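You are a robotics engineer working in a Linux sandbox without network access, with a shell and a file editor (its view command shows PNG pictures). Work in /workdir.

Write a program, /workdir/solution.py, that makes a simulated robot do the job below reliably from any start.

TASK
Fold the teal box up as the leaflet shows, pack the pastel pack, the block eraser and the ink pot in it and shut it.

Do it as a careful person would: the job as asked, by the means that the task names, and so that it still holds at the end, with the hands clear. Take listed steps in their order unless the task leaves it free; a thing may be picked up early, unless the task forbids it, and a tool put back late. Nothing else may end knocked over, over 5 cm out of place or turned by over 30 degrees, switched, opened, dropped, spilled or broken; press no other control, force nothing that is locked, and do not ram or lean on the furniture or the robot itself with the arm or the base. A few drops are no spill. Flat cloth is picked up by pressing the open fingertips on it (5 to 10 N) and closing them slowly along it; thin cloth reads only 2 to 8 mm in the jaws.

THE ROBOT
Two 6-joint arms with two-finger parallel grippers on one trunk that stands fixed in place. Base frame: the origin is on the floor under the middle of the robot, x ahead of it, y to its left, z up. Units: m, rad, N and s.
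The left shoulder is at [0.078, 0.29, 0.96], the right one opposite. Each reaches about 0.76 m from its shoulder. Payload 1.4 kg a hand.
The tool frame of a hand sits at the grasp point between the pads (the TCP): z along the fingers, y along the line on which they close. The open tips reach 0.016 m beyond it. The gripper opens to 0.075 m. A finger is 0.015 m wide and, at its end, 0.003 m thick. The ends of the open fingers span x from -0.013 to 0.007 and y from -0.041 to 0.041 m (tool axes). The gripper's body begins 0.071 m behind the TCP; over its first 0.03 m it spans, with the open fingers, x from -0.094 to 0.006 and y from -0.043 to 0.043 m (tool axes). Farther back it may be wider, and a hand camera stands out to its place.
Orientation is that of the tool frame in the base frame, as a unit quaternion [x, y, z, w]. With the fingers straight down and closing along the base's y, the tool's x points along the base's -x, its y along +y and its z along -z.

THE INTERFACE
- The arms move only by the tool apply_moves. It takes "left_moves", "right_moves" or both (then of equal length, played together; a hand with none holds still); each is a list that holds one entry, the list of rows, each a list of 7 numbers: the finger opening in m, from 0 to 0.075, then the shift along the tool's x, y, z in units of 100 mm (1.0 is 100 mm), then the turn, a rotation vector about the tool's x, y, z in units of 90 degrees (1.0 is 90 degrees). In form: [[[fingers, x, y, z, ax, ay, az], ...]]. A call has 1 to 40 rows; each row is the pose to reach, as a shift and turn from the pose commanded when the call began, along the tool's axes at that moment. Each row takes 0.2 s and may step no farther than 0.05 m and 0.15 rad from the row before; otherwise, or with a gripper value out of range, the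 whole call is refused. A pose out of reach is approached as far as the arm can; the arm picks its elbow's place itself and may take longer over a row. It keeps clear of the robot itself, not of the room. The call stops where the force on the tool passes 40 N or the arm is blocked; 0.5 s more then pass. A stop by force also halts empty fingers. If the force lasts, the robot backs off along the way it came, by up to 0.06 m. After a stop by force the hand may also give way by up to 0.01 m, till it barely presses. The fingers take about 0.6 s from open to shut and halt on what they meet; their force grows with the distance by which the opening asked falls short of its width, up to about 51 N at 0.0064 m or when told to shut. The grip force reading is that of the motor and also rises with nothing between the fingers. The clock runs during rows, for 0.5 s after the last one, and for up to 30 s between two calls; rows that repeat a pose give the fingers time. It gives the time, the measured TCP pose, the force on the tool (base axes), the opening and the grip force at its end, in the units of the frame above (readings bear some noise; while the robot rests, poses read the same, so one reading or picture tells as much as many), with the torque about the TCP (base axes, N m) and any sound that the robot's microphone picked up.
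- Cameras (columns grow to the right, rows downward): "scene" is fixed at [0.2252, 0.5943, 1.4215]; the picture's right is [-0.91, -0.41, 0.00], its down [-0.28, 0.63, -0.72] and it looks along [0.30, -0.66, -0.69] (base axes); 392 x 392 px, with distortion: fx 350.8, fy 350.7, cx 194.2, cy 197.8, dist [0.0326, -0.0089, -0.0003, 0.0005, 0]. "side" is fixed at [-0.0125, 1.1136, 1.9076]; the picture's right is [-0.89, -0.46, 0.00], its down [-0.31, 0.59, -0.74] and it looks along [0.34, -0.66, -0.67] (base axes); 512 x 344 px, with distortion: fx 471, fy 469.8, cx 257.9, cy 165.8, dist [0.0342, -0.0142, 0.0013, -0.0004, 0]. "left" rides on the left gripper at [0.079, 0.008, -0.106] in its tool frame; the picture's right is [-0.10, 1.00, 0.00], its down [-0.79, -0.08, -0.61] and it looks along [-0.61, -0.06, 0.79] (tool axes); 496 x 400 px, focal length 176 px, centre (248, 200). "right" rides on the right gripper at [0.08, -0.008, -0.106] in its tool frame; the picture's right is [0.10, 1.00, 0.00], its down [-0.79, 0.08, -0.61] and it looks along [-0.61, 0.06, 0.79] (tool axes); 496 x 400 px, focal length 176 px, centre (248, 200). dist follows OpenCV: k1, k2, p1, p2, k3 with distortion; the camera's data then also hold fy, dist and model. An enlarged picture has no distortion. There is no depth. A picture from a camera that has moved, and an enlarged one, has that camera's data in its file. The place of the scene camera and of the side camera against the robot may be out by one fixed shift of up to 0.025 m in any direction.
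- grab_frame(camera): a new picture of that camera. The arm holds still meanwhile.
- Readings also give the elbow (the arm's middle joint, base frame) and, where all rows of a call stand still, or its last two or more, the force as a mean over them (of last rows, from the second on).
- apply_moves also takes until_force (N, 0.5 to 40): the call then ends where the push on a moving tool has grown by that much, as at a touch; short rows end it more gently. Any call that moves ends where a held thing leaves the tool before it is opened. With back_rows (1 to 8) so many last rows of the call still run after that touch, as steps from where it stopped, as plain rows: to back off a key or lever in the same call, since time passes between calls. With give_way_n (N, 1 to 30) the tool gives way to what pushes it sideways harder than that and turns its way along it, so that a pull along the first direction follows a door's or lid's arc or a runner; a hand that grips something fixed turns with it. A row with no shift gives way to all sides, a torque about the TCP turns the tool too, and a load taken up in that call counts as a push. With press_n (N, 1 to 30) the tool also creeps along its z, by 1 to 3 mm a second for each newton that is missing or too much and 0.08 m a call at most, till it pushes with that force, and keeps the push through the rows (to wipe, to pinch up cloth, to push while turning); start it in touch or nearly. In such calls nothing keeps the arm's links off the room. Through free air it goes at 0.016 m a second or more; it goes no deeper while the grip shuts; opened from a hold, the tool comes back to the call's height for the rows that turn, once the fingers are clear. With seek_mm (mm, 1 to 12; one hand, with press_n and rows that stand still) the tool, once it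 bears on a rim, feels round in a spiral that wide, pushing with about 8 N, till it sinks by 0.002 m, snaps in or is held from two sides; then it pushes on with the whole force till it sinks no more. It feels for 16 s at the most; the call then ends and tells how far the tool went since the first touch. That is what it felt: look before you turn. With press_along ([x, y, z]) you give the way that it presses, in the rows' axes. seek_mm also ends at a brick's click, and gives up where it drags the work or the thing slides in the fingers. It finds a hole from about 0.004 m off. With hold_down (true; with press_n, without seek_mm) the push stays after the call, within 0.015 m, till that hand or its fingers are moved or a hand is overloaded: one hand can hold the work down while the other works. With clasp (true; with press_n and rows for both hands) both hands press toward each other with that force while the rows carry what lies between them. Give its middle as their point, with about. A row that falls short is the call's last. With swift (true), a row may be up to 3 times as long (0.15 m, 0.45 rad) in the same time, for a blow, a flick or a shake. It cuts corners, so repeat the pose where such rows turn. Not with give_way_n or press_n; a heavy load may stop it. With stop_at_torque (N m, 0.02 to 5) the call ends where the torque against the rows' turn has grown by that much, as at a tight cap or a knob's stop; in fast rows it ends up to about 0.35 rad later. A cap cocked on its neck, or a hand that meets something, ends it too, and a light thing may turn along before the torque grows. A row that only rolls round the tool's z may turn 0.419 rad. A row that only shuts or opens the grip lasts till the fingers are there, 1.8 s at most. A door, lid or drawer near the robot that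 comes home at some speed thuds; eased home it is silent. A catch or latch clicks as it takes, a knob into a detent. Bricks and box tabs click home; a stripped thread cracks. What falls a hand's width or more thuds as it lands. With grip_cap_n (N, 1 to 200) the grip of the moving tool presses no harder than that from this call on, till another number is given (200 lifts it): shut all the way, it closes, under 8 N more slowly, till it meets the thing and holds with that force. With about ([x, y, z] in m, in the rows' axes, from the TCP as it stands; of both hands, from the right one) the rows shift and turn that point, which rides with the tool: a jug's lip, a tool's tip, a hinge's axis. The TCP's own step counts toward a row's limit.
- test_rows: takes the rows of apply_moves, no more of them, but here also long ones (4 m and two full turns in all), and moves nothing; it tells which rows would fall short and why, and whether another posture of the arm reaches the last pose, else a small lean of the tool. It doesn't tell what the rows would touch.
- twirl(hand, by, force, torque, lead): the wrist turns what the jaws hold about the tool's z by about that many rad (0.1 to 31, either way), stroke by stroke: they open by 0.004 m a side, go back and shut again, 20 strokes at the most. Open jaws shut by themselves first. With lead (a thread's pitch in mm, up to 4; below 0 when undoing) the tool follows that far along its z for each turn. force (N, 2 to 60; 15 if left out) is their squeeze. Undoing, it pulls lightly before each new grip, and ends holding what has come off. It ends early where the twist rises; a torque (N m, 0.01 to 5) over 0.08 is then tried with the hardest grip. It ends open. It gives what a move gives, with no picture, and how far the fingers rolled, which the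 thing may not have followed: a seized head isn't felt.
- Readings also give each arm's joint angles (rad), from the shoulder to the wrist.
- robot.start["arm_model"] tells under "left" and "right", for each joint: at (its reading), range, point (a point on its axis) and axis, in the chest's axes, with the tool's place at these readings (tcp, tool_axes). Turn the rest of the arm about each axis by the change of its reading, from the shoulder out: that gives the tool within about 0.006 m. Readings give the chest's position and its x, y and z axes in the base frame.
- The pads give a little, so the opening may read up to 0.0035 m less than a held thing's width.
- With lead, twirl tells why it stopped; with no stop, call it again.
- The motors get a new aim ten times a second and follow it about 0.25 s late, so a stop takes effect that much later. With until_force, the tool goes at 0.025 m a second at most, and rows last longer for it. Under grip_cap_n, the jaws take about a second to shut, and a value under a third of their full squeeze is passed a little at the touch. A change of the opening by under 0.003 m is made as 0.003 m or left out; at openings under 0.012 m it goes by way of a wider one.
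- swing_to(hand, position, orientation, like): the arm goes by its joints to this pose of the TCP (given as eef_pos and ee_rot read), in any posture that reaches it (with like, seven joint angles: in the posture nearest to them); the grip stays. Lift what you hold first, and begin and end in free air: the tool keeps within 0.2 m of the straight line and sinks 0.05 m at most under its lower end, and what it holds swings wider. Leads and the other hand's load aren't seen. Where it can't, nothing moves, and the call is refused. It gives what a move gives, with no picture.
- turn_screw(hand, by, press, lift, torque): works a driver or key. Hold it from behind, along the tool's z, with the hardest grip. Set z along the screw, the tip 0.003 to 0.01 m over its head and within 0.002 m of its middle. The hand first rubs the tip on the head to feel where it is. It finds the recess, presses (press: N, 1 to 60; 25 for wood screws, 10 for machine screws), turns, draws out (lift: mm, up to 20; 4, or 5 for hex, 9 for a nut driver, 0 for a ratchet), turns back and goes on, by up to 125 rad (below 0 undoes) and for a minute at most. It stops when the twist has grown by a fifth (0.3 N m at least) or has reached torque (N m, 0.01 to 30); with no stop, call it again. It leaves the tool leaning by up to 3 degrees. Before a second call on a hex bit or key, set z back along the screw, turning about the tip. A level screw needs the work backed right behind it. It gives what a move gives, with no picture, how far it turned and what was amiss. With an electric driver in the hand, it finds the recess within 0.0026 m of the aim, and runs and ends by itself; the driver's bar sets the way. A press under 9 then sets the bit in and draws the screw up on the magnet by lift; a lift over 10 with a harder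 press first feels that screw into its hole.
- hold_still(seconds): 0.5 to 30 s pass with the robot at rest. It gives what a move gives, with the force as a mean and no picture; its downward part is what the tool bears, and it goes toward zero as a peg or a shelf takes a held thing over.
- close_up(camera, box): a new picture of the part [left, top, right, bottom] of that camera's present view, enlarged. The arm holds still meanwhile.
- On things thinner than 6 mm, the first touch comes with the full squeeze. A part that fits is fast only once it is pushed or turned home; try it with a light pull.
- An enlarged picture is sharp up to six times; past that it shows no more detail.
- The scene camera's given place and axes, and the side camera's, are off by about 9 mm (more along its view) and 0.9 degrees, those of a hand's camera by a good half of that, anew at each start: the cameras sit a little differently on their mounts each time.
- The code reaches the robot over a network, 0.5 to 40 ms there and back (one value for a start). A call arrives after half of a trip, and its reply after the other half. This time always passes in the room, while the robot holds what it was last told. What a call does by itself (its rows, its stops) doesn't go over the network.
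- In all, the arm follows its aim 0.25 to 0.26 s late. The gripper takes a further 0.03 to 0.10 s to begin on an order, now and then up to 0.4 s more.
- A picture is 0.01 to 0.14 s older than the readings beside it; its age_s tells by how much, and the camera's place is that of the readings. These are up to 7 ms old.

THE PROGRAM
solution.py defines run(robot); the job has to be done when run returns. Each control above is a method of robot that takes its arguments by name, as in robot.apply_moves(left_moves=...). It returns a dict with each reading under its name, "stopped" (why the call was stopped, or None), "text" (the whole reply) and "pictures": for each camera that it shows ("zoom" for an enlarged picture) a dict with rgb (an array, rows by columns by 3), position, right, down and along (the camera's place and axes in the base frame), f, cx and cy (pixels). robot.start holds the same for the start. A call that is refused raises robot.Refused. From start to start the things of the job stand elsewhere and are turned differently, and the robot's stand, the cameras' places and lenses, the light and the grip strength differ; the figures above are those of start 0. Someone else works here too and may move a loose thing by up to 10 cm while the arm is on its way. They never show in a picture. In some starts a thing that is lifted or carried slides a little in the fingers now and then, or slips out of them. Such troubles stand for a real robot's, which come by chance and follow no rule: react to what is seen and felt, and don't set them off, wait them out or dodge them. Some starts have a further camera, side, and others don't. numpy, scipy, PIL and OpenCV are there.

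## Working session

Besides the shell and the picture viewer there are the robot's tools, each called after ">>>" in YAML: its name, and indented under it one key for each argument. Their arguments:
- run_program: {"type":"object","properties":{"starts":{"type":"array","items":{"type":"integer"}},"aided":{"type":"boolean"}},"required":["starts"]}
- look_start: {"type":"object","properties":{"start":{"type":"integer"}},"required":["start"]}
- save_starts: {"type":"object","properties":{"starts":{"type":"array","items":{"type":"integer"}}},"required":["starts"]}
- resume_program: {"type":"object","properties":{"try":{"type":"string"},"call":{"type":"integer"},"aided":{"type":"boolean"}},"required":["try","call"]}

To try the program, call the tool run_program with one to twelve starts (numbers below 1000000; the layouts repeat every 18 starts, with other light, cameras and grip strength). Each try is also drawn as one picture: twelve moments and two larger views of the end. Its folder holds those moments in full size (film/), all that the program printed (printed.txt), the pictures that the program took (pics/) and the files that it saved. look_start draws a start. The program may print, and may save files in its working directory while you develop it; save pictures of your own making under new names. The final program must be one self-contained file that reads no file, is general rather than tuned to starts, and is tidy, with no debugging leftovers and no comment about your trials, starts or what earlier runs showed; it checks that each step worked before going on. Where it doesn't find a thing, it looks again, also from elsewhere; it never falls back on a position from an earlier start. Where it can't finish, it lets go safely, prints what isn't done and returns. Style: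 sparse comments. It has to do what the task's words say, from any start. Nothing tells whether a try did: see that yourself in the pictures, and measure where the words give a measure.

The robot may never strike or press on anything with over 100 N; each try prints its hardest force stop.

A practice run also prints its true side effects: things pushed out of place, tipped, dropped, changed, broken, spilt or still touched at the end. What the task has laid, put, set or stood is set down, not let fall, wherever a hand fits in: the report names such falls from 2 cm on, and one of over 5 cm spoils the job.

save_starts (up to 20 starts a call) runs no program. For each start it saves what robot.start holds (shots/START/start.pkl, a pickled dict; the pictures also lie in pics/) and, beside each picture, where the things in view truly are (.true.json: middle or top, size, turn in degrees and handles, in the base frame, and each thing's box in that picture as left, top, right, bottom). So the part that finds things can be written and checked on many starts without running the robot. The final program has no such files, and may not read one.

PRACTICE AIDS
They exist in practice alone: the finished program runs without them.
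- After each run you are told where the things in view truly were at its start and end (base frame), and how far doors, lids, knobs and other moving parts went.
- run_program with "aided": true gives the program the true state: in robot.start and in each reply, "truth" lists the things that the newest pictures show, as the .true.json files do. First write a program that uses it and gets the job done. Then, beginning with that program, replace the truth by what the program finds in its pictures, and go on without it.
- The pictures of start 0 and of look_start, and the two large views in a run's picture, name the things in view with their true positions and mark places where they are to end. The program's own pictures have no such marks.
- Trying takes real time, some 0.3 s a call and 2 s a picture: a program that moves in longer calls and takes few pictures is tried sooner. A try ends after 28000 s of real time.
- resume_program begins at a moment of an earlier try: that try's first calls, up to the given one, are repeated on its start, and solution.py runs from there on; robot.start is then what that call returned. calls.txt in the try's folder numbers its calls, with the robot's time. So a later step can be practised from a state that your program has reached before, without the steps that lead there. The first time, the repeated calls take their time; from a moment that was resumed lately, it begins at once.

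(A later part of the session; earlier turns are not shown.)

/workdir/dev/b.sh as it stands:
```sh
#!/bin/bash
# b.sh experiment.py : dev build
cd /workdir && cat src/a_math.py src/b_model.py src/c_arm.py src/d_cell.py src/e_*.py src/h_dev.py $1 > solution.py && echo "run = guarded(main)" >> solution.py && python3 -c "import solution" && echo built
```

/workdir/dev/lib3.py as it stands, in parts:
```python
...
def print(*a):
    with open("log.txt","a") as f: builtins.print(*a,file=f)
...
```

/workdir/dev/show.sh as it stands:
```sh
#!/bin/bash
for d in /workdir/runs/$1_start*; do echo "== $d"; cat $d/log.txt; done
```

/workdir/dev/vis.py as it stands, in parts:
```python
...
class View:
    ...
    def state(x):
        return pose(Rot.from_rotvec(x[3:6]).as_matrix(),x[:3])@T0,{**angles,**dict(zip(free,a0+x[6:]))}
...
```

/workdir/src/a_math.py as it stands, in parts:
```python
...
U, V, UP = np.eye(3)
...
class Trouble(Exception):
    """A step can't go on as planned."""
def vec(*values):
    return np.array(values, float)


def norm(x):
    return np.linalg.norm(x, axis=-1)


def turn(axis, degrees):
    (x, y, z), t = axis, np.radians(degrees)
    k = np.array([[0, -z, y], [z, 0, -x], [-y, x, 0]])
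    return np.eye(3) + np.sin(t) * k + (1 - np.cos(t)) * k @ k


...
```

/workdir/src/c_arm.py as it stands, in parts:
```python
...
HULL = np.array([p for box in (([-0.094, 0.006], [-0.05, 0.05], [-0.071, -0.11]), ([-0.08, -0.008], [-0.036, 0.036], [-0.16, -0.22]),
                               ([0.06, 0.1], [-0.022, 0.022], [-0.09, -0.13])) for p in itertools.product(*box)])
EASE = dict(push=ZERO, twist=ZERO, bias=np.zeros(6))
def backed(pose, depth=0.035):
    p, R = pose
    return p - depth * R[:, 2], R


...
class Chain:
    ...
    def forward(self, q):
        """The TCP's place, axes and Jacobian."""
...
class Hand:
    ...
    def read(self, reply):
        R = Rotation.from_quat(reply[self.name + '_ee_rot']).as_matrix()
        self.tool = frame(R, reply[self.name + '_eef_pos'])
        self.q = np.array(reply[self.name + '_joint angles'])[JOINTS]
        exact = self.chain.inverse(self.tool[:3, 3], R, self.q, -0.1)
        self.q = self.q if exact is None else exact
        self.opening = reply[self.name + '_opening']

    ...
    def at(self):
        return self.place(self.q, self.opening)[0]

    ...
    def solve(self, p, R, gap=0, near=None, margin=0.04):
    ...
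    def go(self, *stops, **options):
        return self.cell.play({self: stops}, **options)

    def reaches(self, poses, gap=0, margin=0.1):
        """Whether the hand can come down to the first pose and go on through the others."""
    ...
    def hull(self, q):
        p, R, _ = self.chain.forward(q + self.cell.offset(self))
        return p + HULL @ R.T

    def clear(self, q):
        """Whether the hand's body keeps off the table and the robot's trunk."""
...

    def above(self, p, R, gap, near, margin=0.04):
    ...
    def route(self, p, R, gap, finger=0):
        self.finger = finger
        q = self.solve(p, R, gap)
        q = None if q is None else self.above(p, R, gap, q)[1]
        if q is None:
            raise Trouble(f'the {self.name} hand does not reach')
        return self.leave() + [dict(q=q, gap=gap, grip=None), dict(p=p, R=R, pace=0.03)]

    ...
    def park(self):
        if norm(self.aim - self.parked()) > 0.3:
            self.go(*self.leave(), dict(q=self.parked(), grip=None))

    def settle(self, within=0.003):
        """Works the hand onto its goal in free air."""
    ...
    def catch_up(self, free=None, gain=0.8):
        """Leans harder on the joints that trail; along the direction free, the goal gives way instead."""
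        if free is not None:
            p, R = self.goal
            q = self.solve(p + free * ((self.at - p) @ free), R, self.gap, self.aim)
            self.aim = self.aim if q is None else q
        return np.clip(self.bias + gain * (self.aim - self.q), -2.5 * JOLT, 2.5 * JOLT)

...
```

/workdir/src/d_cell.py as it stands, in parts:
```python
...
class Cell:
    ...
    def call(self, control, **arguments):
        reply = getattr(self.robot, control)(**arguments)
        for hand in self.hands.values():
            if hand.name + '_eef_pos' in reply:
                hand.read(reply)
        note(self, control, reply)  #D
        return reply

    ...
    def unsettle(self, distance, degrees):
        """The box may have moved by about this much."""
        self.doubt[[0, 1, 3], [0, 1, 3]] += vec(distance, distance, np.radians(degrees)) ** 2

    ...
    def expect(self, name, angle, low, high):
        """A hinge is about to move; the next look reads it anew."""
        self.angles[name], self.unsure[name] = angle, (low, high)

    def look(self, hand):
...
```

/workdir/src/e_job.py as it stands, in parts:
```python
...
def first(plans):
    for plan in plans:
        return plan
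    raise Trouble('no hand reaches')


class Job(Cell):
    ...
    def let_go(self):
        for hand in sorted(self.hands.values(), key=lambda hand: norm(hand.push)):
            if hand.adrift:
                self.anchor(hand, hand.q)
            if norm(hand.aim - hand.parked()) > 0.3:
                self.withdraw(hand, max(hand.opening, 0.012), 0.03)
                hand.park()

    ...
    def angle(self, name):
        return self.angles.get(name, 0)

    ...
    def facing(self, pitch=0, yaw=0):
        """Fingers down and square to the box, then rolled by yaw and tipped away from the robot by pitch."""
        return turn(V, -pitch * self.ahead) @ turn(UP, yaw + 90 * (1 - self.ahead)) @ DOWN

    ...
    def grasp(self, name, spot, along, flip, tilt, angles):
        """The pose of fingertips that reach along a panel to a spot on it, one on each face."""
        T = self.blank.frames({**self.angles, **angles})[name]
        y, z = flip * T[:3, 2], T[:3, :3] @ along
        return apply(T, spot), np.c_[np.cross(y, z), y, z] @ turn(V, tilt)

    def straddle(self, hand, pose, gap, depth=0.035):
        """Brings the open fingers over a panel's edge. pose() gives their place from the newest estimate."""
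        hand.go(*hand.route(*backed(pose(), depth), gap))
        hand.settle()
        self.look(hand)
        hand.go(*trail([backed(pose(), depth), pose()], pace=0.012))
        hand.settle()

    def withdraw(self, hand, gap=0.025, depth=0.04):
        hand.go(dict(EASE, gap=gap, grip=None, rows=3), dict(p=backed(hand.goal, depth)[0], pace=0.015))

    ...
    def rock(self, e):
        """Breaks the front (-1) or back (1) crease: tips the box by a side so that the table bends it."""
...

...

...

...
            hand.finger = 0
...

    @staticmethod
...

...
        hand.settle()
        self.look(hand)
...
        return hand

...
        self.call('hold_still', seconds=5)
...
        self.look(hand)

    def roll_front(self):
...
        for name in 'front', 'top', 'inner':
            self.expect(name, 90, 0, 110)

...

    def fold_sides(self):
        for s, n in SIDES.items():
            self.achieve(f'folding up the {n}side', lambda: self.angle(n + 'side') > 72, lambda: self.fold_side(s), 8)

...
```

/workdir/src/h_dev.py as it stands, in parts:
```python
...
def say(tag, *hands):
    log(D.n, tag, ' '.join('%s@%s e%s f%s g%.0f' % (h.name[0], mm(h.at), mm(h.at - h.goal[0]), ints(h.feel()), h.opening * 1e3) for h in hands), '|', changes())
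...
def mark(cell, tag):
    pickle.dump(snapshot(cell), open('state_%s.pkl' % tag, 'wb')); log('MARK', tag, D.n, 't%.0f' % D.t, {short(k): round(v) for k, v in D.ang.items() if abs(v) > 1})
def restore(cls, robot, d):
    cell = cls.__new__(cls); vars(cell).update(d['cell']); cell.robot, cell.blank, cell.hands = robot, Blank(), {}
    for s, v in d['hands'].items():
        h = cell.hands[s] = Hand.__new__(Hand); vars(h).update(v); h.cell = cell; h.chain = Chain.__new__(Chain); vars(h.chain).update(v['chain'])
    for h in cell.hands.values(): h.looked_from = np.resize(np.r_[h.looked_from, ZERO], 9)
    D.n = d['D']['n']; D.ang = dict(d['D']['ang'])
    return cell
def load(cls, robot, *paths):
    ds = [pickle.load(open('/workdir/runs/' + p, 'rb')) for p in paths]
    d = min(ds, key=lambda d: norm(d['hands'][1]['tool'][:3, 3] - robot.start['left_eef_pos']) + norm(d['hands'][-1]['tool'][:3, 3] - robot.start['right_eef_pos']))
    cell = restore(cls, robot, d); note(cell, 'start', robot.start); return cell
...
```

```bash
cd /workdir; for d in runs/029_start*; do echo == $d; sed -n '/MARK sides/,$p' $d/log.txt | cut -c1-150; done
```

```text
== runs/029_start0
MARK sides 59 t114 {'LS': 80, 'RS': 80}
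64 look l 232 0.85 | 
69 look l 237 0.81 | box 0.355 0.113 2 t0
73 look l 203 0.92 | 
74 hold l@-12,48,-1 e-2,3,-4 f0,0,-18 g0 | 
plan right back ear 0,150 (80, 1, 0)
79 look r 124 0.70 | 
82 rolled r@36,-91,22 e1,-1,-2 f0,0,1 g4 | RBE 145
86 look r 281 0.87 | RS 78 RBE 84
plan right front ear 20,150 (80, -1, -12)
89 look r 92 0.84 | 
91 rolled r@-36,-89,25 e-1,1,0 f0,0,0 g4 | RFE 145 RS 80
95 look r 215 0.88 | RFE 87 RS 77
99 look r 165 0.89 | 
100 hold r@-11,-48,-2 e-1,-3,-5 f0,0,-19 g0 | 
plan left back ear 0,125 (80, -1, 0)
105 look l 157 0.84 | 
107 rolled l@48,83,30 e4,2,3 f0,-1,0 g4 | LS 77 LBE 119
111 look l 342 0.92 | LBE 64
plan left back ear 85,150 (80, 1, 0)
114 look l 172 0.92 | 
116 rolled l@29,87,27 e0,0,0 f0,0,0 g4 | LBE 146
120 look l 194 0.85 | LS 79 LBE 84
plan left front ear 0,100 (80, -1, 12)
123 look l 162 0.68 | 
126 rolled l@-56,71,28 e-2,1,-1 f0,0,0 g5 | box 0.355 0.114 3 t0 LFE 97 LS 77
130 look l 260 0.89 | LFE 52
plan left front ear 52,150 (80, 1, 0)
134 look l 257 0.96 | 
137 rolled l@-37,89,23 e-2,-1,-2 f1,0,1 g5 | box 0.354 0.114 4 t0 LFE 147 LS 79
141 look l 269 0.88 | LFE 86 LS 76
MARK ears 143 t307 {'LFE': 86, 'RFE': 87, 'LS': 76, 'RS': 77, 'LBE': 84, 'RBE': 84}
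plan rock (-1, 8) 62.0 0.06
146 look r 194 0.81 | 
149 rocked r@0,-95,62 e-4,11,3 f3,0,-1 g2 | box 0.375 0.126 3 t60 top 1 front 60 inner 1 RS 76
153 look r 192 0.80 | box 0.355 0.112 3 t0 front 31 RS 78
MARK rock 153 t328 {'top': 1, 'front': 31, 'inner': 1, 'LFE': 85, 'RFE': 86, 'LS': 76, 'RS': 78, 'LBE': 84, 'RBE': 84}
156 look r 149 0.92 | 
157 hold r@149,-73,-2 e-1,-3,-5 f0,0,-14 g0 | 
162 look l 206 0.93 | 
163 touch l@-144,26,38 e-2,1,0 f1,0,1 g0 | 
164 up l@-74,27,80 e-8,2,1 f2,0,0 g0 | top 6 front 80 inner 5
165 roll 45 l@-51,28,72 e-12,3,3 f3,1,-3 g31 | top 10 front 94 inner 8 LFE 109 RFE 112
166 roll 90 l@-32,29,54 e-7,4,8 f2,0,-5 g45 | top 42 front 103 inner 12 LFE 141 RFE 148 LS 70
167 roll 135 l@-30,29,48 e3,4,25 f3,0,-16 g37 | top 54 front 105 LFE 149
168 roll 180 l@-31,28,47 e24,3,36 f2,-1,-21 g15 | top 56 LFE 150
169 pinch l@-31,29,47 e25,4,35 f2,-1,-20 g10 | top 58 inner 9
170 pinch l@-31,29,47 e25,4,35 f1,-1,-20 g7 | top 60 inner 8
171 pinch l@-32,29,47 e24,4,35 f1,-1,-20 g0 | top 61
173 look l 145 0.62 LS 75(69) RFE 87(93) LFE 86(92) front 44(47) top 57(76) inner 98(2) | top 76 front 47 inner 2 LFE 92 RFE 93 LS 69
MARK roll 173 t358 {'top': 76, 'front': 47, 'inner': 2, 'LFE': 92, 'RFE': 93, 'LS': 69, 'RS': 78, 'LBE': 84, 'RBE': 84}
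== runs/029_start15
MARK sides 76 t132 {'LS': 79, 'RS': 80}
80 look l 183 0.79 RS 82(80) | 
86 look l 197 0.78 LS 76(79) | box 0.363 0.106 1 t0
89 look l 189 0.89 | 
90 hold l@-12,47,-1 e-2,2,-4 f0,0,-18 g0 | 
plan right back ear 0,150 (80, 1, 0)
93 look r 130 0.76 | 
95 rolled r@36,-91,22 e2,-1,-2 f0,0,0 g4 | RS 81 RBE 146
99 look r 324 0.82 | RS 79 RBE 86
plan right front ear 40,150 (80, -1, -12)
102 look r 142 0.94 | 
104 rolled r@-36,-89,26 e-1,2,1 f1,0,-1 g5 | RFE 143 RS 77
108 look r 236 0.85 | RFE 86 RS 76
112 look r 183 0.92 | 
113 hold r@-12,-51,-2 e-2,-6,-5 f0,1,-20 g0 | 
plan left back ear 0,125 (80, -1, 0)
116 look l 145 0.83 | 
118 rolled l@45,81,26 e1,0,0 f0,0,0 g4 | LBE 120
122 look l 377 0.91 | LBE 64
plan left back ear 87,150 (80, 1, 0)
125 look l 207 0.90 | 
127 rolled l@29,87,27 e0,0,0 f0,0,0 g4 | box 0.365 0.106 0 t0 LS 77 LBE 145
131 look l 224 0.89 | LS 79 LBE 85
plan left front ear 0,100 (80, -1, 12)
133 look l 212 0.74 | 
135 rolled l@-54,70,30 e0,0,1 f0,0,0 g4 | LFE 96
139 look l 296 0.86 RS 80(76) | LFE 50 LS 77
plan left front ear 51,150 (80, 1, 0)
144 look l 276 0.92 RS 80(76) | 
147 rolled l@-37,89,24 e-2,-2,-2 f0,0,1 g5 | LFE 144 LS 78
151 look l 287 0.88 RS 79(76) | LFE 84 LS 77
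MARK ears 153 t314 {'LFE': 84, 'RFE': 85, 'LS': 77, 'RS': 76, 'LBE': 85, 'RBE': 86}
plan rock (-1, 8) 62.0 0.06
157 look r 223 0.73 | box 0.364 0.107 1 t0
160 rocked r@-1,-98,57 e-5,7,-1 f2,0,-1 g2 | box 0.383 0.113 -1 t59 front 58 top 1 inner 1 RS 74
164 look r 209 0.81 | box 0.363 0.107 0 t0 front 29 RS 77
MARK rock 164 t335 {'front': 29, 'top': 1, 'inner': 1, 'LFE': 83, 'RFE': 85, 'LS': 77, 'RS': 77, 'LBE': 85, 'RBE': 86}
166 look r 154 0.94 | 
167 hold r@148,-76,-3 e-2,-6,-6 f0,0,-15 g0 | 
170 look l 220 0.92 | 
   >> 171 left hand out of reach, approached as far as the arm can: row 2 (row 2: the arm would meet the robot's body; short by 0.01 m and 0.0 rad)
TROUBLE a move was cut short 171 
```

```bash
cd /workdir
python3 - <<'EOF'
p='/workdir/src/e_job.py'; s=open(p).read()
old=s[s.index("    def roll_front(self):"):s.index("    def fold_sides(self):")]
new='''    def clamp(self):
        """Holds the box by its right side, which then stands upright as a stop for the front wall."""
        hand, push = self.hands[-1], 2.5 * V - 15 * UP

        def pose(tilt):
            return self.grasp('right side', vec(0.012, -0.121, 0), V, 1, tilt, {'right side': 90})

        if norm(hand.push - push) > 1:
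            hand.finger = 0
            tilt = first(t for t in (0, -10, -20) if hand.reaches([backed(pose(t)), pose(t)], margin=0.14))
            self.hands[1].park()
            self.straddle(hand, lambda: pose(tilt), 0.045)
            hand.go(dict(gap=0.003, grip=0, rows=4), dict(push=push))
            self.angles['right side'] = 90
            self.unsettle(0.003, 1)
            say('clamp', hand)  #D

    @staticmethod
    def front_edge(angle):
        return vec(-0.066, 0.06, -0.011) + 0.09 * turn(V, angle) @ -U

    def push_front(self, finger, gap, last):
        """Gets one finger of the left hand in front of the raised wall's edge and pushes it up."""
        hand, R = self.hands[1], self.facing(0, -90)
        self.clamp()
        hand.go(*hand.route(self.front_edge(self.angle('front')) - 0.014 * U + 0.025 * UP, R, gap, finger))
        hand.settle()
        self.look(hand)
        now = self.angle('front') + self.angle('top') / 2
        self.expect('front', 52, 0, 105)
        hand.go(dict(p=self.front_edge(now) - 0.014 * U, R=R, pace=0.012),
                *(dict(p=self.front_edge(a), pace=0.008) for a in np.linspace(now, last, 7)))
        say('up', hand)  #D
        return hand

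    def raise_front(self):
        hand = self.push_front(-1, 0.06, 95)
        self.call('hold_still', seconds=5)
        hand.go(dict(p=self.front_edge(60), pace=0.01), dict(p=self.front_edge(60) + 0.03 * UP, pace=0.01))
        self.look(hand)

    def roll_front(self):
        """Rolls the inner wall over the ears with the far finger and pinches it home."""
        hand = self.push_front(1, 0, 90)
        for name in 'front', 'top', 'inner':
            self.expect(name, 90, 0, 110)

        def rolled(angle):
            p = vec(-0.064 + angle * 7e-5, 0.06, 0.0448) + turn(V, angle) @ vec(-0.003, 0, 0.032)
            return dict(p=p, gap=np.clip(p[0] + 0.076, 0, 0.05), pace=0.006)

        for course in (15, 30, 45), (60, 75, 90):
            hand.go(*map(rolled, course))
            say('roll %d' % course[-1], hand)  #D
        for w in 0.033, 0.018:
            hand.go(dict(p=vec(-0.029, 0.06, w), gap=0.048, pace=0.005))
            say('down', hand)  #D
        for _ in range(2):
            if hand.at[2] > 0.026:
                hand.go(dict(bias=hand.catch_up()))
                say('more', hand)  #D
        if hand.at[2] > 0.034:
            raise Trouble('the inner wall does not go down')
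        for u, w, gap in (-0.04, 0.013, 0.03), (-0.056, 0.012, 0.0094):
            hand.go(dict(EASE, p=vec(u, 0.06, w), gap=gap, pace=0.004))
            say('pinch', hand)  #D
        for grip in 0.006, 0:
            hand.go(dict(grip=grip, rows=3))
            say('grip', hand)  #D
        hand.finger = 0
        self.withdraw(hand, 0.03, 0.05)
        self.look(hand)

'''
s=s.replace(old,new)
open(p,'w').write(s)
p='/workdir/src/c_arm.py'; s=open(p).read()
s=s.replace('''        x, _, z = self.hull(q).T
        return (z > self.cell.state[2] + 0.015).all() and ((x > 0.175) | (z > 0.87)).all()
''','''        p, R, _ = self.chain.forward(q)
        x, _, z = (p + HULL @ R.T).T
        return (self.hull(q)[:, 2] > self.cell.state[2] + 0.015).all() and ((x > 0.18) | (z > 0.875)).all()
''')
open(p,'w').write(s)
EOF
cat > dev/x4.py <<'EOF'
def main(robot):
    j = load(Job, robot, '029_start0/state_rock.pkl', '029_start15/state_rock.pkl')
    j.raise_front()
    mark(j, 'raised')
    j.roll_front()
    j.let_go()
    mark(j, 'roll')
    j.rock(1)
    mark(j, 'rock2')
EOF
dev/b.sh dev/x4.py
```

```text
built
```

>>> resume_program:
  try: "029_start0"
  call: 153
  aided: true

```text
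start 0: the program ran to its end; ended at 388 s after 32 calls; force stops 0; side effects: none; picture: runs/030_start0/film.png
truly, at the start (base frame, m): teal box middle [0.411, 0.104, 0.741], turned -85.0 degrees; pastel pack middle [0.433, -0.11, 0.748], turned -36.0 degrees; teal box inside top [0.413, 0.104, 0.743], turned -85.0 degrees; block eraser middle [0.319, -0.12, 0.748], turned 38.0 degrees; ink pot middle [0.638, -0.056, 0.755], turned 167.0 degrees; teal box wall top middle [0.301, 0.094, 0.741], turned to -0.0 degrees (shut 90.0, open 0.0); teal box front wall middle [0.326, 0.096, 0.741], turned to -0.0 degrees (shut 90.0, open 0.0); teal box inner wall middle [0.276, 0.092, 0.741], turned to 0.0 degrees (shut 90.0, open 0.0); teal box left front ear middle [0.313, 0.219, 0.741], turned to -0.0 degrees (shut 90.0, open 0.0); teal box right front ear middle [0.334, -0.026, 0.741], turned to -0.0 degrees (shut 90.0, open 0.0); teal box left side middle [0.4, 0.227, 0.741], turned to 0.0 degrees (shut 90.0, open 0.0); teal box right side middle [0.422, -0.019, 0.741], turned to 0.0 degrees (shut 90.0, open 0.0); teal box back wall middle [0.496, 0.111, 0.741], turned to -0.0 degrees (shut 90.0, open 0.0); teal box left back ear middle [0.485, 0.234, 0.741], turned to 0.0 degrees (shut 90.0, open 0.0); teal box right back ear middle [0.506, -0.011, 0.741], turned to 0.0 degrees (shut 90.0, open 0.0); teal box lid middle [0.577, 0.118, 0.741], turned to -0.0 degrees (shut 90.0, open 0.0)
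truly, at the end (base frame, m): teal box middle [0.361, 0.117, 0.742], turned -90.0 degrees; pastel pack middle [0.433, -0.11, 0.748], turned -36.0 degrees; teal box inside top [0.363, 0.117, 0.743], turned -90.0 degrees; block eraser middle [0.319, -0.12, 0.748], turned 38.0 degrees; ink pot middle [0.638, -0.056, 0.755], turned 167.0 degrees; folded red t-shirt middle [0.445, 0.42, 0.771], turned -89.0 degrees; folded red t-shirt middle [0.455, 0.424, 0.75], turned -91.0 degrees; teal box left front ear middle [0.298, 0.197, 0.769], turned to 85.7 degrees (shut 90.0, open 0.0); teal box left side middle [0.361, 0.224, 0.763], turned to 75.9 degrees (shut 90.0, open 0.0); teal box left back ear middle [0.424, 0.201, 0.768], turned to 83.8 degrees (shut 90.0, open 0.0); teal box inner wall middle [0.257, 0.116, 0.8], turned to 1.2 degrees (shut 90.0, open 0.0); teal box wall top middle [0.269, 0.116, 0.778], turned to 7.9 degrees (shut 90.0, open 0.0); teal box front wall middle [0.284, 0.116, 0.759], turned to 51.9 degrees (shut 90.0, open 0.0); teal box left lid wing middle [0.53, 0.231, 0.742], turned to 0.0 degrees (shut 90.0, open 0.0); teal box back wall middle [0.447, 0.118, 0.742], turned to -0.0 degrees (shut 90.0, open 0.0); painting t-shirt middle [0.517, 0.674, 0.766], its own corners (two of the hem, then the upper outer ends) [[0.535, 0.666, 0.741], [0.501, 0.725, 0.741], [0.479, 0.761, 0.745], [0.583, 0.601, 0.741]], the middle of its top edge [0.517, 0.789, 0.741], 24% lying open
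truly, parts that move: teal box wall top turns from 90 (shut) to 0 (open) degrees: -0 at the start, -0 to 22.5 on the way, 7.9 at the end; teal box front wall turns from 90 (shut) to 0 (open) degrees: -0 at the start, -0 to 91.9 on the way, 51.9 at the end; teal box inner wall turns from 90 (shut) to 0 (open) degrees: 0 at the start, 0 to 12.4 on the way, 1.2 at the end; teal box left front ear turns from 90 (shut) to 0 (open) degrees: -0 at the start, -1 to 147.3 on the way, 85.7 at the end; teal box right front ear turns from 90 (shut) to 0 (open) degrees: -0 at the start, -0.7 to 147 on the way, 87 at the end; teal box left side turns from 90 (shut) to 0 (open) degrees: 0 at the start, 0 to 134.7 on the way, 75.9 at the end; teal box right side turns from 90 (shut) to 0 (open) degrees: 0 at the start, 0 to 134.5 on the way, 79.8 at the end; teal box back wall turns from 90 (shut) to 0 (open) degrees: -0 at the start, -0.7 to 0.2 on the way, -0 at the end
```

```bash
cd /workdir; dev/show.sh 030 | cut -c1-170
```

```text
== /workdir/runs/030_start0
155 look r 196 0.83 | box 0.355 0.112 3 t0 top 1 front 31 inner 1 LFE 85 RFE 86 LS 76 RS 78 LBE 84 RBE 84
157 clamp r@13,-98,19 e1,4,-2 f0,2,-14 g2 | box 0.356 0.115 3 t0 RS 90
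160 look l 151 0.80 | 
161 up l@-70,64,79 e-12,4,0 f2,0,-1 g60 | top 6 front 81 inner 5 LFE 87 RFE 89
164 look l 257 0.86 | top 1 front 44 inner 1 LFE 86 RFE 87
MARK raised 164 t352 {'top': 1, 'front': 44, 'inner': 1, 'LFE': 86, 'RFE': 87, 'LS': 76, 'RS': 90, 'LBE': 84, 'RBE': 84}
169 look l 223 0.88 | 
170 up l@-75,64,78 e-9,4,-1 f1,0,0 g0 | top 5 front 82 inner 4 LFE 87 RFE 89
171 roll 45 l@-58,65,69 e-18,5,-1 f3,1,-3 g35 | box 0.357 0.116 2 t0 top 9 front 91 inner 6 LFE 92 RFE 91
172 roll 90 l@-59,70,51 e-34,10,3 f6,1,-7 g49 | box 0.359 0.117 2 t0 top 13 inner 8 LFE 95 RFE 112
173 down l@-59,70,50 e-30,10,17 f7,2,-17 g49 | RFE 114
174 down l@-65,72,29 e-36,12,11 f7,2,-14 g49 | box 0.360 0.118 1 t0 top 18 front 92 inner 12 LFE 96 RFE 117
175 more l@-66,72,24 e-37,12,6 f9,4,-19 g48 | top 22 inner 9 RFE 126
176 pinch l@-69,71,18 e-29,11,5 f4,1,-8 g30 | inner 8 RFE 121
177 pinch l@-71,67,13 e-15,7,1 f2,0,-3 g9 | top 18 LFE 94 RFE 109
178 grip l@-73,67,13 e-17,7,1 f2,0,-3 g5 | top 16 inner 7 RFE 107
179 grip l@-74,66,13 e-18,6,1 f2,0,-3 g0 | top 14 inner 5 LFE 93 RFE 102
181 look l 235 0.75 LS 73(76) RFE 87(90) LFE 87(91) top 9(12) inner 73(3) | box 0.363 0.119 0 t0 top 12 front 90 inner 3 LFE 91 RFE 90
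MARK roll 185 t388 {'top': 8, 'front': 52, 'inner': 1, 'LFE': 86, 'RFE': 87, 'LS': 76, 'RS': 80, 'LBE': 84, 'RBE': 84}
TROUBLE no hand reaches 185 box 0.361 0.117 0 t0 top 8 front 52 inner 1 LFE 86 RFE 87 RS 80
```

```bash
cd /workdir && cat > tmp/p2.py <<'EOF'
import pickle,os,time
exec(''.join(open('/workdir/src/'+f).read() for f in('a_math.py','b_model.py','c_arm.py','d_cell.py','e_job.py','h_dev.py'))); log=print
j=restore(Job,None,pickle.load(open('/workdir/runs/030_start0/state_roll.pkl','rb')))
j.state[:]=0; h=j.hands[1]; h.finger=0
for z in (.77,.82):
  for y in (.3,.21,.1,0):
    row=[]
    for x in (.25,.3,.35,.4,.45,.5,.55,.6):
        ok=[p for p in range(-60,91,3) if h.solve(vec(x,y,z),j.facing(p),0,None,0.06) is not None]
        row.append('%4d..%2d'%(min(ok),max(ok)) if ok else '   -    ')
    print(z,y,*row)
EOF
python3 tmp/p2.py
```

```text
0.77 0.3  -57..27  -45..39  -36..48  -27..60  -18..66   -9..69    3..75   12..81
0.77 0.21  -54..36  -45..45  -36..57  -27..63  -18..69   -6..72    3..78   15..81
0.77 0.1  -48..84  -39..75  -30..72  -21..72  -12..75    0..78    9..81   21..87
0.77 0  -39..84  -30..84  -21..81  -12..81    0..84   12..87   21..90   33..90
0.82 0.3  -51..36  -39..45  -30..54  -24..66  -15..72   -6..75    3..78   15..84
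0.82 0.21  -48..45  -39..51  -30..60  -21..69  -12..72   -3..78    6..81   18..84
0.82 0.1  -42..84  -33..81  -24..78  -15..78   -9..78    3..81   12..84   24..90
0.82 0  -36..84  -24..87  -15..84   -6..84    3..87   15..87   24..90   36..90
```

```bash
cd /workdir && wc -l src/*.py && cat dev/b.sh dev/show.sh
```

```text
   62 src/a_math.py
  186 src/b_model.py
  248 src/c_arm.py
  229 src/d_cell.py
  334 src/e_job.py
   64 src/h_dev.py
 1123 total
#!/bin/bash
# b.sh experiment.py : dev build
cd /workdir && cat src/a_math.py src/b_model.py src/c_arm.py src/d_cell.py src/e_*.py src/h_dev.py $1 > solution.py && echo "run = guarded(main)" >> solution.py && python3 -c "import solution" && echo built
#!/bin/bash
for d in /workdir/runs/$1_start*; do echo "== $d"; cat $d/log.txt; done
```

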